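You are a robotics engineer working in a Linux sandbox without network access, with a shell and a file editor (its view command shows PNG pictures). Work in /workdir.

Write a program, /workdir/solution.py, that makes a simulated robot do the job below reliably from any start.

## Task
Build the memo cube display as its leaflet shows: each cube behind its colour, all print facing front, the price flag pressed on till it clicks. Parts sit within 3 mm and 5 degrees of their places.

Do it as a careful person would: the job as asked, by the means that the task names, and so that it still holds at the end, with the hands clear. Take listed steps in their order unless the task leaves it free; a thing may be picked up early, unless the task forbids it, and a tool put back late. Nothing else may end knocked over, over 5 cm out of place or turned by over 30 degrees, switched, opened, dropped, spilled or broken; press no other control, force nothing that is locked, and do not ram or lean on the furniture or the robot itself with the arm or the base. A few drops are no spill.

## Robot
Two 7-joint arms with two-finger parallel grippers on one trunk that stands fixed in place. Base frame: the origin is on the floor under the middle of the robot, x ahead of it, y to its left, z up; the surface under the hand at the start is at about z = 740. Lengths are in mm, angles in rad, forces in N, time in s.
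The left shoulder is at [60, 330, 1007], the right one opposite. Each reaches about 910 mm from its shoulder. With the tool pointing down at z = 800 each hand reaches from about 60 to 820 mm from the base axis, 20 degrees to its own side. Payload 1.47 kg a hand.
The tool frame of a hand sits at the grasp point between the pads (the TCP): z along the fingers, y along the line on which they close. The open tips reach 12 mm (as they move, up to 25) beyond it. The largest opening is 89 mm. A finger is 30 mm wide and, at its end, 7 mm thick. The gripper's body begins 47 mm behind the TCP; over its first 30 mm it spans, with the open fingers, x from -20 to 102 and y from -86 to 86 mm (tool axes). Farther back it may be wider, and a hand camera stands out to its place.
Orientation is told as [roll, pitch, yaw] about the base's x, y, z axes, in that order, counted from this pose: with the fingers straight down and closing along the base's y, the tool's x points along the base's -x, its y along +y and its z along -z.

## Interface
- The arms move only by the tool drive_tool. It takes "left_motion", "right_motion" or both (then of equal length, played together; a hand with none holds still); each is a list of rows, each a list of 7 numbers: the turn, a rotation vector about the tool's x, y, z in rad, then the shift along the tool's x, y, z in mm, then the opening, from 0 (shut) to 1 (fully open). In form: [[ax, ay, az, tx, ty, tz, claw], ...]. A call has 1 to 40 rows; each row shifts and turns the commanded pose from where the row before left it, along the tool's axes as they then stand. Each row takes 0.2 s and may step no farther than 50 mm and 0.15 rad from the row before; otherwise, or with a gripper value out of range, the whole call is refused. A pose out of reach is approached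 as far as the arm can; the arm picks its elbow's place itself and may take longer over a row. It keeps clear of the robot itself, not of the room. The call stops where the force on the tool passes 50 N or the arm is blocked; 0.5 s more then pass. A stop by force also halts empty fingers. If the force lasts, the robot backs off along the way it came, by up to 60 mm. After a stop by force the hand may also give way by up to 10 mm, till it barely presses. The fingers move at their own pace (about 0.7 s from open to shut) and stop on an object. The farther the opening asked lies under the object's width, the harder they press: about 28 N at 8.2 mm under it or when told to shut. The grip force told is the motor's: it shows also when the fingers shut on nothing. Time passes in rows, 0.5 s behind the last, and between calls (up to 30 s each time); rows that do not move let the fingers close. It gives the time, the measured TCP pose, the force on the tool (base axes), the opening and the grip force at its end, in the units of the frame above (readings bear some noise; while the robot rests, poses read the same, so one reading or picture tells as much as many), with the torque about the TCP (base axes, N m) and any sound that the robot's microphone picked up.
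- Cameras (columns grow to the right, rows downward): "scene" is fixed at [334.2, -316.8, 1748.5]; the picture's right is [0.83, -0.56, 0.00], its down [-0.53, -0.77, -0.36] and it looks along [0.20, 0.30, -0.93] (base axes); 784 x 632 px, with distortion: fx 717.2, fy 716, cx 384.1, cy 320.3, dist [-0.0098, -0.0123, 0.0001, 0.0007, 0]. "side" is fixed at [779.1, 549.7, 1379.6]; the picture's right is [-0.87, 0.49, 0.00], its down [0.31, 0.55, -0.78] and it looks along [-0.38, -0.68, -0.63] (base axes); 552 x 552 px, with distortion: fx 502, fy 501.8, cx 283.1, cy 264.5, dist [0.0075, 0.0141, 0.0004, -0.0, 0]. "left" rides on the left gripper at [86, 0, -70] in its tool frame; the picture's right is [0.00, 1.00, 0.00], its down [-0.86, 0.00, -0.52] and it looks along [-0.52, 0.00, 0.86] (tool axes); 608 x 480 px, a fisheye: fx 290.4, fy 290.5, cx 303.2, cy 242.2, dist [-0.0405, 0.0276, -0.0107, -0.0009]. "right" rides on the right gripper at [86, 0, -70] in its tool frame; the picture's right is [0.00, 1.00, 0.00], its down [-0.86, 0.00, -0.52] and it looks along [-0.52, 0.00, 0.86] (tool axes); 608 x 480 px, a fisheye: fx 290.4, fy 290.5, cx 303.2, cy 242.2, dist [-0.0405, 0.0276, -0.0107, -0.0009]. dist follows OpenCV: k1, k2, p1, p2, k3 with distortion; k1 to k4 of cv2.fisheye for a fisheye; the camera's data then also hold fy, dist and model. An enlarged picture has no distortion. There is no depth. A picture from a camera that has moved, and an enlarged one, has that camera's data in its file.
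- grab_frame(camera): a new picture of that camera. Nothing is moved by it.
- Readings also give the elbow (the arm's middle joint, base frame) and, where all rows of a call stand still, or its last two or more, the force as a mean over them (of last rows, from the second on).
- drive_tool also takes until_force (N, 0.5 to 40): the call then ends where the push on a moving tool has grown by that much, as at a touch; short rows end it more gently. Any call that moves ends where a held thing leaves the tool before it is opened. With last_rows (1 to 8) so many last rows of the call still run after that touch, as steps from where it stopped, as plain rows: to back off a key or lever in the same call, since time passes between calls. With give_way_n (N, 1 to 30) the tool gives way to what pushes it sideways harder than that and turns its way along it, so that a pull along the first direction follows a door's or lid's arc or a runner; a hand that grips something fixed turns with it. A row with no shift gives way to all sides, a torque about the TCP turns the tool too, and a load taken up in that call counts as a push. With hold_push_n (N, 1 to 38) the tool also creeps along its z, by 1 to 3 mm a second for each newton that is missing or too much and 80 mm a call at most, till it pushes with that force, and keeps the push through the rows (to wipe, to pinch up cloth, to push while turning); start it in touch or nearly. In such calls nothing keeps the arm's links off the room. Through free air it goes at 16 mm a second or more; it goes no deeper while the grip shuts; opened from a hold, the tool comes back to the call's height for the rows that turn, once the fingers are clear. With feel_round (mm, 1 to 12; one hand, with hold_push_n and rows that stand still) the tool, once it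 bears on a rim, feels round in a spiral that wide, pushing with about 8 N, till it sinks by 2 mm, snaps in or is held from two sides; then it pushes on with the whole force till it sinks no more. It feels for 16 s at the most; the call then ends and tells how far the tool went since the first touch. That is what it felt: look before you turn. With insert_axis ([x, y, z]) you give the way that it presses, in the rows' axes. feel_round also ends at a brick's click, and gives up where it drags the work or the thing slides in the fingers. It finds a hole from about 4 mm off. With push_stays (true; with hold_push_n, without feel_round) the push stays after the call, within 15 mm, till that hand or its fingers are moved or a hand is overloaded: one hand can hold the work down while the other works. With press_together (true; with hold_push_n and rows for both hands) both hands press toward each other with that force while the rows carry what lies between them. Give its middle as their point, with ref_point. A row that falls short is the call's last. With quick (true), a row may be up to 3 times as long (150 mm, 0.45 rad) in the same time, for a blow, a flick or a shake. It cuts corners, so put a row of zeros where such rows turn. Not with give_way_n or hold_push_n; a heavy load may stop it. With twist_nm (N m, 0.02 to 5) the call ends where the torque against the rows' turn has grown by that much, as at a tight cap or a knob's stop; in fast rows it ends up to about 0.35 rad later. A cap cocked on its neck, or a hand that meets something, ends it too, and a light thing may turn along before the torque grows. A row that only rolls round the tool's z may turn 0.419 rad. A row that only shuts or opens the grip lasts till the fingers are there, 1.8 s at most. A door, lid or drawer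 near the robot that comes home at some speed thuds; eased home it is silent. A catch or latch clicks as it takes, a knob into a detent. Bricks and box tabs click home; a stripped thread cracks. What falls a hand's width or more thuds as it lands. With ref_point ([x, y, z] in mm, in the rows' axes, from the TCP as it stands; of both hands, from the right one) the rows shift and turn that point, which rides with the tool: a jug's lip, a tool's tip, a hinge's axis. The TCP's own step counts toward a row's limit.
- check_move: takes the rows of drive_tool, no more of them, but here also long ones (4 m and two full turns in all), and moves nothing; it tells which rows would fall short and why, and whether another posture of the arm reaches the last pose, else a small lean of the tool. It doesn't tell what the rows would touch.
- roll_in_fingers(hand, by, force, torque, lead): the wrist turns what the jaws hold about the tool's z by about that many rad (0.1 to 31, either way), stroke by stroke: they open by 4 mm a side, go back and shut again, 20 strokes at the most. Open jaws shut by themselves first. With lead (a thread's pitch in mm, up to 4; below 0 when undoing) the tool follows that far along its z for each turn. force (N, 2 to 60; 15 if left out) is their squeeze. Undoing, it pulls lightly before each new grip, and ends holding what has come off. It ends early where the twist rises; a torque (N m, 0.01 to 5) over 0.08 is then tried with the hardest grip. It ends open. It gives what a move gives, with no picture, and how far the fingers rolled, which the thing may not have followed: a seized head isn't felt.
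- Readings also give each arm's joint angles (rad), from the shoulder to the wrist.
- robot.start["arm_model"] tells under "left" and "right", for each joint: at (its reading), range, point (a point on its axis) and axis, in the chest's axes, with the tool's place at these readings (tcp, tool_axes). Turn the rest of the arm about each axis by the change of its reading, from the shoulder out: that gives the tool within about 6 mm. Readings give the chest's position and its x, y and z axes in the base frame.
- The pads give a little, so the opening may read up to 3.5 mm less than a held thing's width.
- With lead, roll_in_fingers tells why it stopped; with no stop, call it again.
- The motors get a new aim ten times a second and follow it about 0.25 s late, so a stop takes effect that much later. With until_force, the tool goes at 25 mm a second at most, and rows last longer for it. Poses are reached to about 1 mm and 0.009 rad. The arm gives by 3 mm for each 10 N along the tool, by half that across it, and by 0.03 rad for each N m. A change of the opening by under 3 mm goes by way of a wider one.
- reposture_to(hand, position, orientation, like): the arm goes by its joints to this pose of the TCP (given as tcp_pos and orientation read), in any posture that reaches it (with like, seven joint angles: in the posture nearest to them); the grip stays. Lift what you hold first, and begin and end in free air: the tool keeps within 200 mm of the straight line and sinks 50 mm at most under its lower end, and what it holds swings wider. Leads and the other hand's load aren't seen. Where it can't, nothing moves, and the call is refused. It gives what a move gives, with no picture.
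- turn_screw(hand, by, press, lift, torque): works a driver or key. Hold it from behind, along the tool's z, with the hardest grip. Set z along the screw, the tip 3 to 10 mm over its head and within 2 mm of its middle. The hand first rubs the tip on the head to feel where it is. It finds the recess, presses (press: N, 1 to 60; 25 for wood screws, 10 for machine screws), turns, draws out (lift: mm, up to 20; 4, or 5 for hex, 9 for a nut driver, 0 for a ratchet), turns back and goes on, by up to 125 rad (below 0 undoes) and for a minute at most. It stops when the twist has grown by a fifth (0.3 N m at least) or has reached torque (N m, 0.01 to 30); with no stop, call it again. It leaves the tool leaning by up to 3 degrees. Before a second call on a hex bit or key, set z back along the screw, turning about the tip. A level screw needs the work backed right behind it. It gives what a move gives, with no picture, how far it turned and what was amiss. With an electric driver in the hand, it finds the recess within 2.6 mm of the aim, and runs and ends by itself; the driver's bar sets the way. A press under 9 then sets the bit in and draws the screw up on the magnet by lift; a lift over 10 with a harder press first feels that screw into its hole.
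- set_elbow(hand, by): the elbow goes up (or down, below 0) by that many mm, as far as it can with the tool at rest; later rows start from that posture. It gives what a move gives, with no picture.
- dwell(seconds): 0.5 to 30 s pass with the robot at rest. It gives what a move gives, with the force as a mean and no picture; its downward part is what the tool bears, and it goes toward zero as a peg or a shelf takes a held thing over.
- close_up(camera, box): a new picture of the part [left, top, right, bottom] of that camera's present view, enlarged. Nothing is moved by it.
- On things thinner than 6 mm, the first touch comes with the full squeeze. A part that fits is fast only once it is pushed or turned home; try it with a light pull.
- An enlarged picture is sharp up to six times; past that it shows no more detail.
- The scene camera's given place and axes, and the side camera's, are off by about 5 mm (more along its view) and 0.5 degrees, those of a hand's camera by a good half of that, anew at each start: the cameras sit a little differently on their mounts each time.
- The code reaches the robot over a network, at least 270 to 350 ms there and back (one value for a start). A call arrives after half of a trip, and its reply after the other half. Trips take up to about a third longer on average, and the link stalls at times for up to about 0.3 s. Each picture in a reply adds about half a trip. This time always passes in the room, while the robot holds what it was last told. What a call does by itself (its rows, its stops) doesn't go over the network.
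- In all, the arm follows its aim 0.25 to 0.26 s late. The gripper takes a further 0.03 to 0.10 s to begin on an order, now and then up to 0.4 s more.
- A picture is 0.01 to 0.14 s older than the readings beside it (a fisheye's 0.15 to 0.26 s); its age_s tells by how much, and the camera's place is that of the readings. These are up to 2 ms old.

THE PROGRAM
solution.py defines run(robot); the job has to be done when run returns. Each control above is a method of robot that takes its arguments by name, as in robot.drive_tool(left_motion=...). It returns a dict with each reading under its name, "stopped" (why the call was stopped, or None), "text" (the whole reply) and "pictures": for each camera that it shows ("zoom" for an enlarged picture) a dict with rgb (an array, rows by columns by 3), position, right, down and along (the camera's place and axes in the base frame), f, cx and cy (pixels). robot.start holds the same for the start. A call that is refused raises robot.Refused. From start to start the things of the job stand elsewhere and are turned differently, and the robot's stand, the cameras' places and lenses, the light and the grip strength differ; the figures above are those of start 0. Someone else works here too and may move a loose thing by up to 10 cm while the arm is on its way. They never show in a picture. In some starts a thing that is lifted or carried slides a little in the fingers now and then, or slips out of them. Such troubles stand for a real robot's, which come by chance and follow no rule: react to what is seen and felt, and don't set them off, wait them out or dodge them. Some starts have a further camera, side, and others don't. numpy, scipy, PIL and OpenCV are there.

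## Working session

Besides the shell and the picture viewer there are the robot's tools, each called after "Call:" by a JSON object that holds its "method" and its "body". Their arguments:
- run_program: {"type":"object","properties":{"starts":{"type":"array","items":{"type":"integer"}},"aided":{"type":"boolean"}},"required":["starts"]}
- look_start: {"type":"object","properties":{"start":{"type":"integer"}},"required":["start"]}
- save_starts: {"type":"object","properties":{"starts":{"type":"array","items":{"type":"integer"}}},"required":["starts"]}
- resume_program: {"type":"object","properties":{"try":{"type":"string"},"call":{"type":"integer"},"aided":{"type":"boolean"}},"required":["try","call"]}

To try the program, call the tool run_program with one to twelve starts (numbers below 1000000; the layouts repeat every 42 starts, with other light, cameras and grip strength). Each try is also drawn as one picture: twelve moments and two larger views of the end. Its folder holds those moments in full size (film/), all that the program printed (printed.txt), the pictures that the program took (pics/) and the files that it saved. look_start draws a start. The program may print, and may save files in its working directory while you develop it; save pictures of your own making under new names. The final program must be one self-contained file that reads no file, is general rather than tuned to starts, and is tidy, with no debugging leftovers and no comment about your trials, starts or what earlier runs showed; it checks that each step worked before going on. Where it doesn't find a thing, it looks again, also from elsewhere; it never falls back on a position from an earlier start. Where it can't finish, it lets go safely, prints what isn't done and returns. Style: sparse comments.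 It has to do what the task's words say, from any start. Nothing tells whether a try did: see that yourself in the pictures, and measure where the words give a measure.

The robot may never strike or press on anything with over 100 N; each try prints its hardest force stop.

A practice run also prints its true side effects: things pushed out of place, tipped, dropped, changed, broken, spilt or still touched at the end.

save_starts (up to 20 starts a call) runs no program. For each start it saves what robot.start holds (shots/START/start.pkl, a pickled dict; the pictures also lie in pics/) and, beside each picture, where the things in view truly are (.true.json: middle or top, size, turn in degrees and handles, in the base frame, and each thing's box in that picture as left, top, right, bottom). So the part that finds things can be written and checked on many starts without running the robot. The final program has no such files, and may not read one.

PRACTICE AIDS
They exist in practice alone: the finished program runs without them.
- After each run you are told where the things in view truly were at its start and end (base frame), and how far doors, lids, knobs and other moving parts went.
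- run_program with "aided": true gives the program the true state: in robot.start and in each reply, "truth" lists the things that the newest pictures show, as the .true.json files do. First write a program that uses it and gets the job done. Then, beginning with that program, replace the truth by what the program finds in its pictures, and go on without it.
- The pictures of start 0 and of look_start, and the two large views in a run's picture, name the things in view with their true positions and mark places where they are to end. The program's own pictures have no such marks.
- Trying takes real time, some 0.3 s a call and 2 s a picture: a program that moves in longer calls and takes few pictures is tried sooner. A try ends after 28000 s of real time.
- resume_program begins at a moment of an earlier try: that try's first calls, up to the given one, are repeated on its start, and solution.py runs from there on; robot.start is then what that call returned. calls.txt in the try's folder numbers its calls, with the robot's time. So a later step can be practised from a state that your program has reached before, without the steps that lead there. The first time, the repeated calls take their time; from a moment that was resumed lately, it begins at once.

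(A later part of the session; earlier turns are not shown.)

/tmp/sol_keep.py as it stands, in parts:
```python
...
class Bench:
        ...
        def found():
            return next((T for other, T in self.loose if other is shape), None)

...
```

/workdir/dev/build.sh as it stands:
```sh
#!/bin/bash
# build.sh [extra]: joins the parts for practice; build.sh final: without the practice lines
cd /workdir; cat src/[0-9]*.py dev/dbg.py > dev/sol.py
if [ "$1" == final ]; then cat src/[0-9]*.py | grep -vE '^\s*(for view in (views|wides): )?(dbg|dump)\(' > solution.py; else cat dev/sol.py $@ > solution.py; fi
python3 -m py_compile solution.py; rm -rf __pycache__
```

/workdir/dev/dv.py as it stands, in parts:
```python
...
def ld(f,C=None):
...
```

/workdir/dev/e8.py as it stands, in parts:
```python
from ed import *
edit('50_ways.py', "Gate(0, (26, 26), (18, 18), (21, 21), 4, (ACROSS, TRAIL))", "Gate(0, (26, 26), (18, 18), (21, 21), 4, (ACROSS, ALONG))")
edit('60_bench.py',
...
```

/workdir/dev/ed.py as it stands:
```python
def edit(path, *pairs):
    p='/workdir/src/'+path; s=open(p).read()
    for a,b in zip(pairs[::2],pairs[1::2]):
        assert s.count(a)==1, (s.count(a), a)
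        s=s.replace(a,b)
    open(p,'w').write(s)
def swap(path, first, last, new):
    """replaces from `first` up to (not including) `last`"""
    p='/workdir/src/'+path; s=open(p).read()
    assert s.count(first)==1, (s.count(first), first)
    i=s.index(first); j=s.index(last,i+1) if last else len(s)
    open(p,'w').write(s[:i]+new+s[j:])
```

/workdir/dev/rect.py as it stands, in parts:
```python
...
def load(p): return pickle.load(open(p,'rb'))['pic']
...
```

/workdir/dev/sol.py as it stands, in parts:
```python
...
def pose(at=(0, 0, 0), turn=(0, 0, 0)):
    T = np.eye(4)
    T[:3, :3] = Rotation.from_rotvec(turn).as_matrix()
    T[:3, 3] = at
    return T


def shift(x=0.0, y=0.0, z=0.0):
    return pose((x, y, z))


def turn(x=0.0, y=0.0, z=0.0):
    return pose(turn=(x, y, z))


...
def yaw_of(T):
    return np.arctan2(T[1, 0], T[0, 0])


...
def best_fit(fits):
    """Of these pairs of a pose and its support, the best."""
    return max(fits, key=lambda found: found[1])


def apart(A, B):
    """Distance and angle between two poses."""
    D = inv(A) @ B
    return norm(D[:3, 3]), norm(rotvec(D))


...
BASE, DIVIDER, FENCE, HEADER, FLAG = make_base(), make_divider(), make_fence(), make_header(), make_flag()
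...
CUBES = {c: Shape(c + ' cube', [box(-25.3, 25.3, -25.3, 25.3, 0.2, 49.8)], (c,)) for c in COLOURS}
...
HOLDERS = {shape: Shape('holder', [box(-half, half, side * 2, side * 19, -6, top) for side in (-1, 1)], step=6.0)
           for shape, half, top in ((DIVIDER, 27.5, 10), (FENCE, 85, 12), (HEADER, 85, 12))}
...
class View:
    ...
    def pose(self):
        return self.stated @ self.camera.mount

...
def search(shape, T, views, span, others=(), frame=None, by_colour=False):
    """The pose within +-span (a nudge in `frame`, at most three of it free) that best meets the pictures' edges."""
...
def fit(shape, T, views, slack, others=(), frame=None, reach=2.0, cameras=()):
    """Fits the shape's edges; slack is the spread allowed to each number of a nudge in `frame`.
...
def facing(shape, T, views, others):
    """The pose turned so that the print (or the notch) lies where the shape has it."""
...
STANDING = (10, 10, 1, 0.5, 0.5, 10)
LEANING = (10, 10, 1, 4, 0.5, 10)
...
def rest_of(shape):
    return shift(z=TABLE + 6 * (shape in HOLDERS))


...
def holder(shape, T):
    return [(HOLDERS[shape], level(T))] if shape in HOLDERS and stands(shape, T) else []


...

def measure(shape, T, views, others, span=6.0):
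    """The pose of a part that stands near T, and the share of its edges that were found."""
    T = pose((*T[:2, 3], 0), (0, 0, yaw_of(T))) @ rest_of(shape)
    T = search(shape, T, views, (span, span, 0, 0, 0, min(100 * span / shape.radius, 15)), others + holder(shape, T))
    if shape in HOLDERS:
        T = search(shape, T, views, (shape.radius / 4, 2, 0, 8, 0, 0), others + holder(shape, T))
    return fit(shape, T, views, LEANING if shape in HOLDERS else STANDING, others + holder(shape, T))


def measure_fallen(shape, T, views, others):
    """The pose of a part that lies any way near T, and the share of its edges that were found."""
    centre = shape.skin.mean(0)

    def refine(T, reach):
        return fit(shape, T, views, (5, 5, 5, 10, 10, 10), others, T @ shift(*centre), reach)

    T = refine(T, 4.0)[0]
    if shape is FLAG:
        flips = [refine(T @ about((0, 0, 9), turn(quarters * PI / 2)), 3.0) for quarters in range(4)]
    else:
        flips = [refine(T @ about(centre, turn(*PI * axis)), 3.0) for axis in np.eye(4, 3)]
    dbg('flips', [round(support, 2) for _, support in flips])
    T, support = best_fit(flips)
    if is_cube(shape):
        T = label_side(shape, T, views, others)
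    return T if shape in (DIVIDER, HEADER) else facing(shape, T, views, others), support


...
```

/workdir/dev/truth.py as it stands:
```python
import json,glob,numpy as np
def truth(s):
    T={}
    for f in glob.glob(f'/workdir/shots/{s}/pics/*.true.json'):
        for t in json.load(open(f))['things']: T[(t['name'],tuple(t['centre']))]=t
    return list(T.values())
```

```bash
cd /workdir && ls runs/026_start130/v0[89]* runs/026_start130/v1[02]*; python3 dev/show.py 480 runs/026_start130/v091* runs/026_start130/v094* runs/026_start130/v099* runs/026_start130/v108*; cat dev/dv.py dev/show.py; grep -E "survey|neighbour" runs/026_start130/log.txt | head -30
```

```text
runs/026_start130/v083_030_base.pkl
runs/026_start130/v084_031_base.pkl
runs/026_start130/v084_032_after.pkl
runs/026_start130/v084_033_after.pkl
runs/026_start130/v091_034_inspect.pkl
runs/026_start130/v091_035_inspect.pkl
runs/026_start130/v094_036_check.pkl
runs/026_start130/v099_037_check.pkl
runs/026_start130/v106_038_base.pkl
runs/026_start130/v107_039_base.pkl
runs/026_start130/v108_040_held.pkl
runs/026_start130/v108_041_held.pkl
runs/026_start130/v123_042_base.pkl
runs/026_start130/v124_043_base.pkl
runs/026_start130/v124_044_after.pkl
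runs/026_start130/v124_045_after.pkl
import pickle,sys,json,glob,time
from sol import *
from truth import truth
np.set_printoptions(precision=2,suppress=True,linewidth=170)
def cams(s):
    d=pickle.load(open(f'/workdir/shots/{s}/start.pkl','rb'))
    return {k:Camera(k,p) for k,p in d['pictures'].items()}
def tp(s,name):
    return [pose((*t['centre'][:2], t['foot_top_z'][0]), (0, 0, np.radians(t['yaw']))) for t in truth(s) if t['name']==name]
def lv(f,cam): return View(pickle.load(open(f,'rb'))['pic'],cam)
def draw(view,things,gain=1.3,sc=1):
    im=np.clip(view.rgb[:,:,::-1]*gain,0,255).astype(np.uint8)
    im=cv2.resize(im,None,fx=sc,fy=sc,interpolation=cv2.INTER_CUBIC if sc>1 else cv2.INTER_AREA)
    for s,T in things:
        o=Outline(view,s,T,[t for t in things if t[1] is not T])
        for p in o.pixels: cv2.circle(im,tuple(np.round(((p+.5)*sc-.5)*8).astype(int)),6,(0,255,0),-1,cv2.LINE_AA,3)
    return im
def tile(ims,cols,out='out/a.png'):
    H=max(i.shape[0] for i in ims);W=max(i.shape[1] for i in ims)
    ims=[np.pad(i,((0,H-i.shape[0]),(0,W-i.shape[1]),(0,0))) for i in ims]
    while len(ims)%cols: ims.append(np.zeros_like(ims[0]))
    cv2.imwrite(out,np.vstack([np.hstack(ims[i:i+cols]) for i in range(0,len(ims),cols)]))
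def ld(f,C=None):
    d=pickle.load(open(f,'rb')); v=View.__new__(View)
    v.__dict__.update({k:d[k] for k in('rgb','stated','focal','centre','model','dist')})
    if C is None:
        v.camera=Camera.__new__(Camera); v.camera.__dict__.update(name=d['camera'],mount=d['mount'],wood=d['wood'])
    else: v.camera=C[d['camera']]
    v.height,v.width=v.rgb.shape[:2]; v._smooth={}
    v.blockers=[((fingers_shape if n=='fingers' else hand_shape)(w),T,g) for n,w,T,g in d['blockers']]
    return v
from dv import *
SH={s.name:s for s in (BASE,DIVIDER,FENCE,HEADER,FLAG,*CUBES.values())}
def one(f,size=480):
    v=ld(f); d=pickle.load(open(f,'rb')); sc=size/max(v.width,v.height)
    gain=110/np.exp(v.camera.wood.mean())
    im=draw(v,[(SH[d['shape']],d['T'])] if d['shape'] else [],gain,sc)
    cv2.putText(im,f.split('/')[-1][:-4],(4,14),0,0.5,(0,0,255),1); return im
if __name__=='__main__':
    fs=sys.argv[2:]; size=int(sys.argv[1]); tile([one(f,size) for f in fs],min(len(fs),max(2,1950//size)))
[32] survey scene yellow cube 0.93 0.74 err [-0.0, -0.6, -0.3] 90 tilt 0
[33] survey scene blue cube 0.9 0.85 err [-0.1, -0.9, 0.1] 90 tilt 0
[34] survey scene green cube 0.93 0.83 err [0.5, -0.0, -0.5] 90 tilt 0
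[35] survey scene pink cube 0.94 0.79 err [0.0, 0.2, -0.6] 91 tilt 0
[36] survey scene header 0.82 0.58 err [-4.9, 2.3, 0.5] -0 tilt 2
[37] survey scene flag 0.93 0.84 err [0.1, 0.2, -0.1] -180 tilt 0
[38] survey scene fence 0.87 0.91 err [0.3, -1.0, -0.1] -0 tilt 0
[39] survey scene divider 0.96 0.74 err [-6.8, -0.8, 0.5] -180 tilt 0
[40] survey scene divider 0.94 0.82 err [11.6, 1.0, 0.5] 180 tilt 0
[41] survey scene divider 0.87 0.8 err [-0.3, -0.7, 0.5] 180 tilt 0
[48]   neighbour divider 0.42 err [9.4, 1.8, 0.7] 179 tilt 0
[48]   neighbour divider 0.54 err [-1.8, -0.8, 1.0] 180 tilt 0
[91]   neighbour flag 0.64 err [-0.1, 0.5, -0.1] -180 tilt 0
[91]   neighbour divider 0.52 err [-1.3, -1.2, 1.2] -180 tilt 0
[132]   neighbour flag 0.77 err [0.3, 0.7, -0.5] -180 tilt 0
[168]   neighbour header 0.77 err [-0.5, 0.1, 0.9] -0 tilt 2
[231] survey scene fence 0.55 0.39 err [7.2, -611.8, -23.0] -165 tilt 0
[232] survey scene fence 0.54 0.39 err [42.5, -611.8, -23.0] -165 tilt 0
[233] survey scene fence 0.53 0.39 err [-27.1, -612.1, -23.0] -165 tilt 0
[234] survey scene fence 0.53 0.5 err [-280.7, -170.9, -23.0] -75 tilt 0
[248] survey right fence 0.5 0.5 err [-280.5, -475.5, -23.1] -75 tilt 0
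[249] survey right fence 0.49 0.42 err [-280.8, -287.5, -23.0] -75 tilt 0
[250] survey right fence 0.49 0.5 err [-280.7, -365.4, -23.0] -75 tilt 0
[251] survey right fence 0.49 0.35 err [-280.6, -341.4, -23.0] -75 tilt 0
[254] survey right fence 0.52 0.52 err [-280.5, -356.1, -23.0] -75 tilt 0
[255] survey right fence 0.49 0.46 err [-280.8, -300.2, -23.1] -75 tilt 0
[256] survey right fence 0.49 0.54 err [-280.3, -234.7, -23.1] -75 tilt 0
[257] survey right fence 0.49 0.49 err [-280.7, -96.9, -23.0] -75 tilt 0
[262] survey left fence 0.37 0.63 err [17.1, 15.5, -23.0] 1 tilt 0
[265] survey left fence 0.54 0.35 err [-280.6, -143.8, -23.1] -75 tilt 0
```

View /workdir/out/a.png

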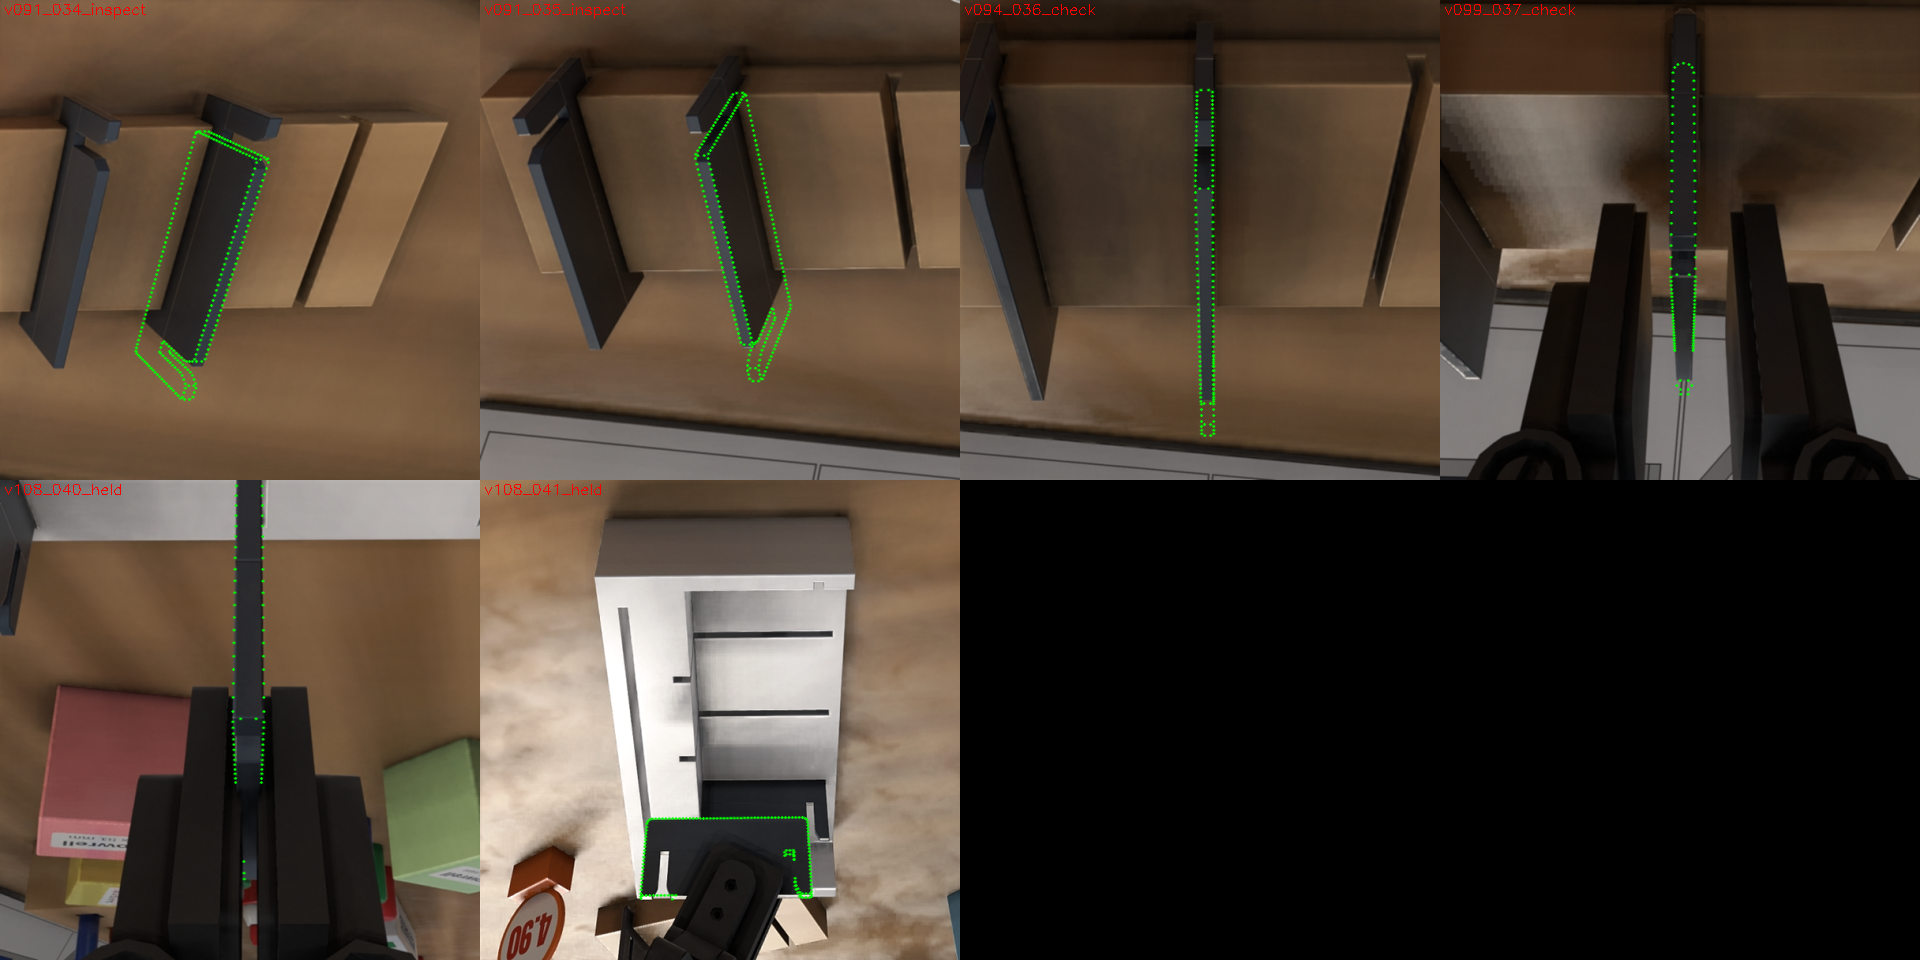

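```bash
cd /workdir && for r in 131 132; do echo == $r; dev/lg 026_start$r | awk '/==== fence/{p=1} /==== yellow/{p=0} p' | grep -vE "patches|facing|check|options|carry|base (left|right)" | cut -c1-190; done; echo == 128; dev/lg 026_start128 | awk '/==== blue/{p=1} /==== green/{p=0} p' | grep -vE "label|facing|carry" | cut -c1-190
```

```text
== 131
[170] ==== fence 312
[179] inspect fence 0.89 err [0.3, 0.2, 0.8] -0 tilt 0
[189] grip 3.0 21.1 [ 0.4 -0.1  0.6] [ 0.5  -0.18 -0.6 ] [ 0.   -0.04 -0.03]
[191] post 1.4 [566. -70. 988.] -2.62 33
[196] in hand 0.6 [ 0.25  0.12 -0.8 ] [-0.14 -0.36 -0.16] err [-0.1, -0.2, 0.5] 0 tilt 0
[200]   peck (0, 0) [[-0.7, -1.2, 21.8], [-0.5, -0.6, 31.4]] True [ 0.21  0.36 -0.2 ] [ 0.06 -0.02 -0.01]
[202]   peck (0, 0) [[-0.2, -1.0, 16.2], [-0.1, -2.2, 23.0]] False [-0.44  0.97  0.8 ] [0.06 0.22 0.01]
[205] in hand 0.48 [ 0.09 -0.2   0.54] [-0.1   0.33  0.1 ] err [0.3, -0.3, 0.2] -0 tilt 2
[205] ends [[-113.0, -2.1, 24.2], [112.9, -0.4, 16.2]]
[205] TROUBLE the fence rests on a wall
[209] in hand 0.73 [-0.18  0.28 -0.1 ] [-0.13 -0.03 -0.2 ] err [0.3, -0.4, 0.1] 0 tilt 1
[213]   peck (0, 0) [[0.6, -0.2, 21.4], [0.8, 0.4, 31.0]] True [-0.03 -0.1   0.5 ] [-0.    0.02 -0.01]
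[215]   peck (0, 0) [[0.5, -0.1, 12.3], [0.6, -1.1, 16.7]] False [-2.47  0.09  0.1 ] [ 0.01  0.1  -0.09]
[218] in hand 0.59 [0.13 0.13 0.2 ] [-0.09  0.07 -0.04] err [-0.2, -0.2, -0.2] 0 tilt 1
[218] ends [[-112.6, -0.4, 17.1], [113.3, -0.0, 12.4]]
[223] press -1.1 [0.4 0.8 1.5]
[226] placed 0.82 [-0.18 -0.3  -0.32] [-0.5   0.05 -0.06] err [-0.4, 0.2, -0.0] -0 tilt 0
== 132
[153] ==== fence 272
[161] inspect fence 0.9 err [0.6, 1.2, -0.2] 0 tilt 0
[170] grip 3.2 25.1 [-0.2 -0.3  0.5] [-0.43 -0.34  0.41] [ 0.16 -0.04  0.12]
[172] post 1.0 [634.  59. 988.] -2.62 35
[177] in hand 0.63 [ 1.05 -0.05  0.82] [-0.15 -0.09 -0.12] err [0.7, -0.2, 0.5] -1 tilt 0
[181]   peck (0, 0) [[-0.3, 0.3, 24.0], [-0.1, -0.3, 34.6]] True [-0.81  0.16  0.1 ] [-0.   -0.01 -0.03]
[183]   peck (0.8, 0) [[-0.7, 1.3, 24.4], [-0.5, 0.9, 35.0]] True [0.35 0.28 0.6 ] [-0.   -0.01  0.01]
[185]   peck (-0.8, 0) [[-0.7, -0.9, 18.5], [-0.5, -1.4, 29.1]] False [ 0.31 -0.04 -0.4 ] [ 0.03 -0.04  0.02]
[187]   peck (0, 0) [[-0.0, -0.5, 15.6], [0.1, -0.6, 22.3]] True [-0.45  0.21  0.1 ] [-0.01 -0.   -0.02]
[189]   peck (0.8, 0) [[0.6, -1.2, 15.6], [0.7, 0.9, 19.8]] True [-0.25 -0.77  0.6 ] [-0.02 -0.04  0.03]
[192] in hand 0.54 [-0.01  0.16  1.98] [-0.06  1.57 -0.09] err [0.5, -1.5, -0.1] -0 tilt 2
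[192] ends [[-112.4, 2.0, 24.7], [113.3, -1.2, 14.6]]
[192] TROUBLE the fence rests on a wall
[196] in hand 0.61 [-0.46  0.14  0.14] [-0.13 -0.38 -0.05] err [0.4, -0.3, 0.0] -0 tilt 1
[200]   peck (0, 0) [[0.6, 0.6, 24.0], [0.8, 1.1, 32.2]] True [-0.59  0.17  0.3 ] [-0.02  0.02  0.02]
[202]   peck (0.8, 0) [[1.0, 1.7, 24.1], [1.2, 0.4, 33.3]] True [ 0.73 -0.79  0.5 ] [-0.03  0.   -0.  ]
[204]   peck (-0.8, 0) [[0.3, -0.6, 21.5], [0.5, 0.7, 30.7]] True [ 0.5  -0.12 -0.4 ] [-0.04 -0.01 -0.  ]
[206]   peck (0, 0) [[0.3, -0.1, 15.3], [0.3, 1.0, 19.2]] False [ 0.17 -0.09  2.9 ] [ 0.01 -0.04  0.02]
[209] in hand 0.6 [-0.23 -3.92 -3.15] [-0.06 -0.58  1.42] err [-3.2, -1.9, -2.5] 1 tilt 1
[209] ends [[-113.9, -4.9, 14.8], [112.1, -1.7, 13.4]]
[213] press -1.8 [-0.1 -1.2  6.6]
[216] placed 0.8 [-0.63 -0.26 -0.39] [ 0.03  0.   -0.06] err [0.2, 0.3, -0.4] 0 tilt 0
== 128
[239] ==== blue cube 453
[246] inspect blue cube 0.81 err [0.8, -1.3, -0.0] 0 tilt 0
[247] options [((11.3), 'l', [7.0, -0.0, 53.0], (50.6)), ((14.7), 'r', [7.0, -0.0, 53.0], (50.6)), ((16.2), 'l', [7.0, -0.0, 59.0], (50.6))]
[249] check 1.0 [ 0.25 -0.14 -0.16] [ 0.05  0.33 -0.05]
[253] check 0.97 [-0.67 -0.04  0.08] [ 0.13 -0.14  0.02]
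[254] grip 51.4 24.1 [-0.5  0.3  0.2] [ 0.09 -0.59  1.05] [-0.04 -0.11  0.25]
[257] base left 0.88 0.93 [ 0.17 -0.15 -0.31] [ 0.   -0.03 -0.05]
[258] in hand 0.97 [-0.72  0.45 -0.5 ] [0.16 0.93 0.3 ] err [0.4, -0.6, -0.4] 0 tilt 0
[264]   peck (0, 0) [[1.6, -0.2, 28.9], [1.6, -0.1, 28.6]] True [ 1.09 -0.82  0.6 ] [ 0.03 -0.02 -0.  ]
[266]   peck (0.8, 0) [[1.2, -0.8, 28.9], [1.2, -0.6, 28.6]] True [0.49 0.46 0.8 ] [ 0.06 -0.01  0.01]
[268]   peck (-0.8, 0) [[1.8, -1.7, 28.9], [1.8, -1.6, 28.6]] False [-0.38 -0.12  1.6 ] [ 0.07 -0.04 -0.  ]
[270]   peck (0, 0) [[2.8, -1.3, 29.1], [2.8, -1.2, 28.8]] True [0.27 0.5  0.6 ] [ 0.08 -0.03 -0.02]
[272]   peck (0.8, 0) [[3.1, 0.1, 28.9], [3.1, 0.3, 28.6]] True [-0.77  0.81  0.  ] [ 0.05 -0.   -0.02]
[274]   peck (-0.8, 0) [[3.8, -2.3, 28.9], [3.8, -2.1, 28.6]] True [0.38 0.12 0.8 ] [0.02 0.01 0.02]
[276]   peck (0, 0.8) [[2.2, -1.4, 28.9], [2.2, -1.3, 28.6]] True [-0.48 -0.46  0.6 ] [ 0.03 -0.01 -0.03]
[278]   peck (0, -0.8) [[3.1, -0.9, 29.1], [3.2, -0.8, 28.8]] True [-0.06 -0.12  0.7 ] [ 0.03 -0.   -0.05]
[280]   peck (1.6, 0) [[2.3, 0.5, 28.6], [2.3, 0.6, 28.3]] True [-0.97  0.44  1.  ] [ 0.04 -0.03 -0.  ]
[282]   peck (-1.6, 0) [[1.5, -3.4, 29.0], [1.5, -3.4, 29.0]] True [ 0.16 -0.16  0.6 ] [-0.   -0.02  0.  ]
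[284]   peck (0.8, 1) [[1.5, -0.3, 29.0], [1.5, -0.3, 29.0]] True [-0.02  0.41  0.  ] [ 0.01 -0.05  0.02]
[286]   peck (-0.8, -1) [[3.7, -1.7, 28.8], [3.7, -1.6, 28.8]] True [ 0.67  0.2  -0.2 ] [ 0.06 -0.02  0.03]
[288]   peck (-0.8, 1) [[1.6, -2.1, 29.1], [1.6, -2.1, 29.1]] True [-0.81  0.59  0.5 ] [ 0.06 -0.    0.01]
[290]   peck (0.8, -1) [[3.8, -0.2, 28.8], [3.8, -0.1, 28.8]] True [-0.34  0.1   0.3 ] [ 0.05  0.01 -0.  ]
[290] TROUBLE the blue cube did not go in
[292] base left 0.92 0.96 [-0.11  0.08  0.06] [-0.03 -0.01 -0.  ]
[293] in hand 0.97 [ 0.38 -0.52  0.18] [-0.05 -0.09 -0.04] err [0.6, -1.1, -0.3] -0 tilt 1
[298]   peck (0, 0) [[-0.8, 0.4, 27.2], [-0.8, 0.5, 27.3]] False [-0.57  0.14 -1.5 ] [ 0.02  0.01 -0.  ]
[300]   peck (0, 0) [[-0.6, 0.2, 21.8], [-0.6, 0.1, 22.1]] True [ 0.38 -2.29 -1.4 ] [-0.1   0.01  0.03]
[302]   peck (0.8, 0) [[-1.1, 1.4, 23.6], [-1.1, 1.3, 24.0]] True [0.29 0.09 0.2 ] [0.03 0.06 0.03]
[304]   peck (-0.8, 0) [[-1.8, -0.1, 18.0], [-1.8, -0.2, 18.3]] False [ 0.23 -0.76 -1.6 ] [-0.01 -0.01  0.01]
[306]   peck (0, 0) [[-0.0, -0.4, -0.4], [-0.0, -0.4, -0.1]] True [ 0.01 -1.04  0.6 ] [-0.02  0.02 -0.01]
[309] base left 0.91 0.96 [-0.19 -0.34 -0.15] [0.01 0.07 0.06]
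[309] placed 0.72 [-0.44  0.1   0.02] [ 0.29  0.49 -0.12] err [-0.0, -1.3, -0.3] -0 tilt 0
```

```bash
cd /workdir/dev && cat > t18.py <<'E'
# facing scores in the hand and after placing
from dv import *
import sol, collections
SH={s.name:s for s in (BASE,DIVIDER,FENCE,HEADER,FLAG,*CUBES.values())}
out=[]
sol.dbg=lambda *a,**k: out.append(a)
res=collections.defaultdict(list)
for kind in ('held','after'):
    g=collections.defaultdict(list)
    for f in sorted(glob.glob(f'/workdir/runs/02[046]_*/v*_{kind}.pkl')): g[f.rsplit('_',2)[0]].append(f)
    for key,fs in g.items():
        d=pickle.load(open(fs[0],'rb')); shape=SH[d['shape']]
        if shape in CUBES.values(): continue
        vs=[ld(f) for f in fs]; out.clear()
        facing(shape,d['T'],vs[-1:],[])
        res[kind,shape.name].append((out[0][2][0]-out[0][2][1],out[0][2],key[14:],len(vs)))
for k,v in res.items():
    v.sort(key=lambda x:x[0]); print(k,len(v)); [print('   ',x[1:]) for x in v[:6]]
E
timeout 550 python3 t18.py
```

```text
('held', 'divider') 109
    (array([0.2 , 0.79]), '026_start130/v108', 2)
    (array([0.08, 0.05], dtype=float32), '020_start8/v145', 2)
    (array([0.08, 0.02], dtype=float32), '024_start78/v146', 2)
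    (array([0.16, 0.05], dtype=float32), '020_start4/v145', 2)
    (array([0.2 , 0.08]), '026_start127/v136', 2)
    (array([0.2 , 0.02]), '020_start4/v107', 2)
('held', 'fence') 82
    (array([0.2 , 0.19]), '026_start150/v305', 2)
    (array([0.2 , 0.12]), '020_start20/v191', 2)
    (array([0.2 , 0.12]), '024_start64/v278', 2)
    (array([0.2 , 0.11]), '020_start40/v198', 2)
    (array([0.2 , 0.11]), '024_start73/v188', 2)
    (array([0.2 , 0.11]), '024_start86/v194', 2)
('held', 'header') 34
    (array([0.2 , 0.26]), '026_start132/v371', 1)
    (array([0.2 , 0.25]), '024_start79/v402', 1)
    (array([0.2 , 0.22]), '020_start6/v379', 1)
    (array([0.2, 0.2]), '024_start78/v388', 1)
    (array([0.2, 0.2]), '026_start131/v396', 1)
    (array([0.2 , 0.16]), '020_start18/v372', 1)
('held', 'flag') 37
    (array([0.2, 0.2]), '020_start15/v400', 1)
    (array([0.2, 0.2]), '020_start16/v414', 1)
    (array([0.2, 0.2]), '020_start17/v406', 1)
    (array([0.2, 0.2]), '020_start18/v407', 1)
    (array([0.2, 0.2]), '020_start20/v388', 1)
    (array([0.2, 0.2]), '020_start21/v402', 1)
('after', 'divider') 107
    (array([0.02, 0.63], dtype=float32), '026_start130/v124', 2)
    (array([0.32, 0.69], dtype=float32), '024_start79/v130', 2)
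    (array([0.45, 0.74], dtype=float32), '026_start131/v134', 2)
    (array([0.36, 0.64], dtype=float32), '024_start65/v115', 2)
    (array([0.31, 0.58], dtype=float32), '024_start78/v160', 2)
    (array([0.33, 0.59], dtype=float32), '024_start78/v120', 2)
('after', 'fence') 36
    (array([0.2 , 0.38]), '024_start86/v202', 2)
    (array([0.2 , 0.36]), '026_start128/v197', 2)
    (array([0.2 , 0.35]), '020_start18/v192', 2)
    (array([0.2, 0.3]), '024_start64/v285', 2)
    (array([0.2 , 0.29]), '026_start131/v226', 2)
    (array([0.2 , 0.28]), '024_start80/v197', 2)
('after', 'header') 34
    (array([0.2 , 0.11]), '024_start79/v414', 2)
    (array([0.2, 0.1]), '026_start132/v382', 2)
    (array([0.2 , 0.09]), '020_start6/v391', 2)
    (array([0.2 , 0.08]), '026_start131/v414', 2)
    (array([0.2 , 0.06]), '020_start18/v384', 2)
    (array([0.2 , 0.06]), '024_start55/v395', 2)
('after', 'flag') 11
    (array([0.2 , 0.04]), '020_start20/v402', 2)
    (array([0.2 , 0.04]), '020_start6/v432', 2)
    (array([0.2 , 0.03]), '020_start24/v407', 2)
    (array([0.2 , 0.02]), '020_start18/v425', 2)
    (array([0.54, 0.2 ]), '020_start15/v416', 2)
    (array([0.57, 0.2 ]), '020_start8/v454', 2)
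```

```bash
cd /workdir/dev && cp sol.py sol_026.py && python3 - <<'E'
from ed import *
swap('50_ways.py', "def measure(shape, T, views, others, span=6.0):", "def measure_fallen(",
'''def measure(shape, guess, views, others, span=6.0):
    """The pose of a part that stands near the guess, and the share of its edges that were found."""
    fits, play = [], (span, span, 0, 0, 0, min(100 * span / shape.radius, 15))
    for yaw in (0, PI) if shape in (DIVIDER, HEADER) else (0,):
        T = pose((*guess[:2, 3], 0), (0, 0, yaw_of(guess) + yaw)) @ rest_of(shape)
        T = search(shape, T, views, play, others + holder(shape, T))
        if shape in HOLDERS:
            T = search(shape, T, views, (max(shape.radius / 4, 14), 2, 0, 8, 0, 0), others + holder(shape, T))
        fits.append(fit(shape, T, views, LEANING if shape in HOLDERS else STANDING, others + holder(shape, T)))
    return best_fit(fits)


''')
E
cd .. && dev/build.sh && cd dev && cat > t19.py <<'E'
# inspect again from disturbed guesses, old and new code
from dv import *
import sol, sol_026 as old, collections
SH={s.name:s for s in (BASE,DIVIDER,FENCE,HEADER,FLAG,*CUBES.values())}
sol.dbg=old.dbg=lambda *a,**k: None
g=collections.defaultdict(list); rng=np.random.default_rng(1)
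for f in sorted(glob.glob(f'/workdir/runs/{sys.argv[1]}/v*_inspect.pkl')): g[f.rsplit('_',2)[0]].append(f)
n=collections.Counter()
for key,fs in g.items():
    d=pickle.load(open(fs[0],'rb')); shape=SH[d['shape']]
    if shape.name!=sys.argv[2]: continue
    vs=[ld(f) for f in fs]; T0=d['T']
    if '026_start130/v091' in key: T0=T0@shift(x=-10.6)@turn(z=PI)
    for k in range(2):
        guess=T0@pose((rng.uniform(-14,14),rng.uniform(-3,3),0),(0,0,rng.uniform(-.05,.05)+PI*k))
        for m in (old,sol):
            s=getattr(m,shape.name.upper())
            T,sup=m.measure(s,guess,vs,[]); o=m.holder(s,T)
            T,sup=m.fit(s,m.facing(s,T,vs,o),vs,LEANING,o)
            dist,ang=apart(T0,T); bad=dist>2.5 or ang>0.1
            n[m.__name__,bad]+=1
            if bad: print(m.__name__,key[14:],k,round(dist,1),round(ang,2),round(sup,2),flush=True)
print(n)
E
(timeout 560 python3 t19.py '02[46]_*' divider > ../out/t1.txt &  timeout 560 python3 t19.py '02[046]_*' header > ../out/t2.txt; wait); cat ../out/t1.txt ../out/t2.txt
```

```text
sol_026 024_start55/v051 1 10.6 3.14 0.54
sol_026 024_start78/v049 1 10.5 3.14 0.51
sol 024_start82/v097 0 1.2 0.12 0.52
sol_026 026_start129/v048 1 8.6 3.14 0.49
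sol_026 026_start129/v123 0 10.6 3.14 0.46
sol_026 026_start129/v123 1 10.6 3.14 0.46
sol_026 026_start130/v048 1 10.4 3.14 0.56
sol_026 026_start130/v091 1 10.6 3.14 0.58
sol_026 026_start131/v050 0 6.0 0.01 0.81
sol 026_start131/v050 0 6.0 0.01 0.81
sol_026 026_start131/v050 1 6.0 0.0 0.81
sol 026_start131/v050 1 6.0 0.01 0.81
sol_026 026_start131/v056 1 4.6 0.04 0.44
sol_026 026_start133/v086 1 26.6 0.07 0.31
sol_026 026_start133/v122 1 10.5 3.14 0.54
Counter({('sol', np.False_): 143, ('sol_026', np.False_): 134, ('sol_026', np.True_): 12, ('sol', np.True_): 3})
sol_026 024_start64/v455 1 2.6 0.03 0.3
sol_026 024_start85/v381 0 3.9 0.06 0.25
sol 024_start85/v381 0 3.9 0.06 0.25
Counter({('sol', np.False_): 69, ('sol_026', np.False_): 68, ('sol_026', np.True_): 2, ('sol', np.True_): 1})
```

```bash
cd /workdir && grep -E "^\[(50|56|57|60|6[1-9])\] (inspect|check|TROUB|grip|facing)" runs/026_start131/log.txt | cut -c1-150; grep -E "^\[(97)\] (inspect|facing)" runs/024_start82/log.txt; grep -E "^\[(381)\] (inspect|facing)" runs/024_start85/log.txt; grep -h "\] inspect" runs/02[046]_*/log.txt | sed -E 's/\[[0-9]+\] inspect //' | awk '{for(i=1;i<=NF;i++) if($i=="err") print $(i-1), $0}' | sort -n | head -16; python3 dev/show.py 400 runs/026_start131/v050*inspect.pkl runs/024_start85/v381*inspect.pkl
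```

```text
[50] facing divider [0.03 0.32]
[50] inspect divider 0.43 err [-6.2, 0.1, 1.1] -0 tilt 0
[56] facing divider [0.03 0.44]
[56] inspect divider 0.9 err [0.3, 0.0, 1.1] -0 tilt 0
[61] check 1.0 [ 0.22 -0.55  0.  ] [-0.13  0.03 -0.03]
[68] check 1.0 [ 0.08  0.26 -0.15] [-0.11 -0.04  0.01]
[69] grip 2.9 20.8 [-0.1  1.  -0.1] [-0.51  0.2  -0.25] [ 0.02  0.13 -0.02]
[97] facing divider [0.32 0.03]
[97] inspect divider 0.72 err [1.1, -0.3, 2.0] -0 tilt 0
[381] facing header [0.02 0.51]
[381] inspect header 0.88 err [-0.2, -0.2, 0.9] 0 tilt 4
0.43 divider 0.43 err [-6.2, 0.1, 1.1] -0 tilt 0
0.51 header 0.51 err [-0.5, 0.7, 0.6] -1 tilt 3
0.58 divider 0.58 err [10.6, 1.9, 1.0] 180 tilt 0
0.58 pink cube 0.58 err [-0.5, 0.1, -0.7] 0 tilt 0
0.62 blue cube 0.62 err [-0.3, 0.2, 0.7] -0 tilt 0
0.62 blue cube 0.62 err [-0.5, -0.0, -0.3] 0 tilt 0
0.62 yellow cube 0.62 err [1.0, 0.4, -0.7] 0 tilt 0
0.63 blue cube 0.63 err [0.7, -0.0, 0.3] 0 tilt 0
0.63 yellow cube 0.63 err [-0.6, -0.1, -0.5] 0 tilt 0
0.64 pink cube 0.64 err [-0.1, -0.0, -0.4] 0 tilt 0
0.65 green cube 0.65 err [0.2, 0.4, -0.6] 0 tilt 0
0.65 pink cube 0.65 err [-0.2, 0.5, -0.0] -0 tilt 0
0.66 pink cube 0.66 err [0.4, 0.2, -0.3] 1 tilt 0
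0.66 yellow cube 0.66 err [-0.3, -0.5, -0.6] -0 tilt 0
0.67 blue cube 0.67 err [0.6, -0.7, 0.1] -0 tilt 0
0.67 pink cube 0.67 err [0.5, 0.6, 0.4] 0 tilt 0
```

View /workdir/out/a.png

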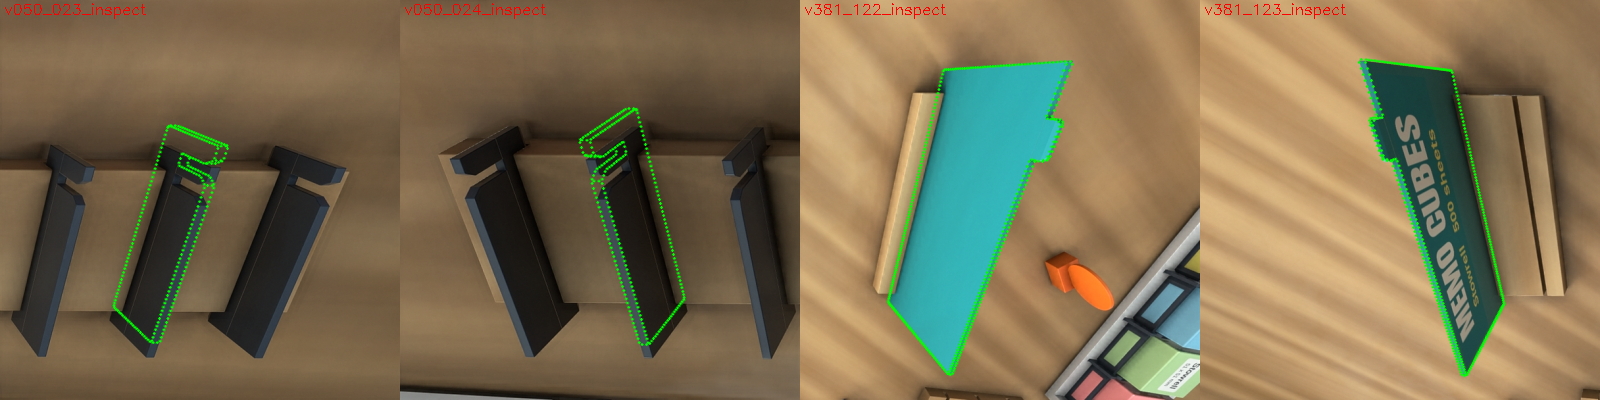

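```bash
cd /workdir/dev && python3 - <<'E'
from ed import *
swap('50_ways.py', "def measure(shape, guess, views, others, span=6.0):", "def measure_fallen(",
'''def measure(shape, guess, views, others, span=6.0):
    """The pose of a part that stands near the guess, and the share of its edges that were found."""
    fits, spans = [], [(span, span, 0, 0, 0, min(100 * span / shape.radius, 15))]
    if shape in HOLDERS:
        spans += [(max(shape.radius / 4, 14), 2, 0, 8, 0, 0), (0, 4, 0, 5, 0, 4)]
    for yaw in (0, PI) if shape in (DIVIDER, HEADER) else (0,):
        T = pose((*guess[:2, 3], 0), (0, 0, yaw_of(guess) + yaw)) @ rest_of(shape)
        for play in spans:
            T = search(shape, T, views, play, others + holder(shape, T))
        fits.append(fit(shape, T, views, LEANING if shape in HOLDERS else STANDING, others + holder(shape, T)))
    return best_fit(fits)


''')
E
cd .. && dev/build.sh && cd dev && sed -i 's/for m in (old,sol)/for m in (sol,)/' t19.py && (timeout 560 python3 t19.py '02[046]_*' divider > ../out/t1.txt &  (timeout 280 python3 t19.py '02[046]_*' header; timeout 280 python3 t19.py '02[046]_*' fence) > ../out/t2.txt; wait); cat ../out/t1.txt ../out/t2.txt
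```

```text
sol 026_start131/v050 0 6.0 0.01 0.81
sol 026_start131/v050 1 6.0 0.01 0.81
Counter({('sol', np.False_): 216, ('sol', np.True_): 2})
Counter({('sol', np.False_): 70})
sol 024_start53/v164 1 11.3 0.06 0.91
sol 024_start80/v161 1 2.6 0.11 0.89
Counter({('sol', np.False_): 70, ('sol', np.True_): 2})
```

```bash
cd /workdir && grep -h "inspect fence" runs/02[046]_*/log.txt | sed -E 's/.*fence //' | awk '{print $1,$3,$4,$5}' | tr '\n' ';' | tr -d '[],'; python3 dev/show.py 480 runs/024_start53/v164*inspect.pkl runs/024_start80/v161*inspect.pkl
```

```text
0.89 -0.1 0.1 0.7;0.89 -0.2 -0.2 -0.5;0.89 -0.1 -0.2 0.3;0.88 -0.1 0.3 0.4;0.87 0.2 -0.9 0.1;0.88 0.9 -0.6 0.2;0.93 0.2 0.4 0.6;0.88 -0.2 0.6 0.1;0.92 -0.5 -0.5 0.5;0.91 0.5 -0.3 0.7;0.89 0.2 -0.2 -0.0;0.89 0.3 0.0 0.0;0.88 -0.3 0.1 -0.6;0.88 -0.0 -0.2 0.4;0.88 0.1 0.0 0.7;0.89 0.5 0.1 0.5;0.9 0.5 0.6 0.3;0.87 0.7 0.8 0.3;0.87 0.3 -0.2 1.2;0.91 0.2 -0.0 0.9;0.88 -0.8 -0.3 0.2;0.91 0.6 -0.4 1.6;0.84 0.4 0.1 0.6;0.92 -0.5 -0.3 0.3;0.88 1.0 0.5 -0.2;0.88 -0.0 -0.0 0.1;0.89 -0.4 -0.3 0.1;0.8 -0.3 -0.4 0.3;0.86 0.5 -1.1 0.1;0.85 -0.1 0.7 -0.8;0.91 0.1 -0.6 -0.4;0.89 0.3 0.2 0.8;0.9 0.6 1.2 -0.2;0.89 -0.4 0.4 0.2;0.91 1.2 0.3 0.1;0.89 -0.3 0.6 0.5;
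```

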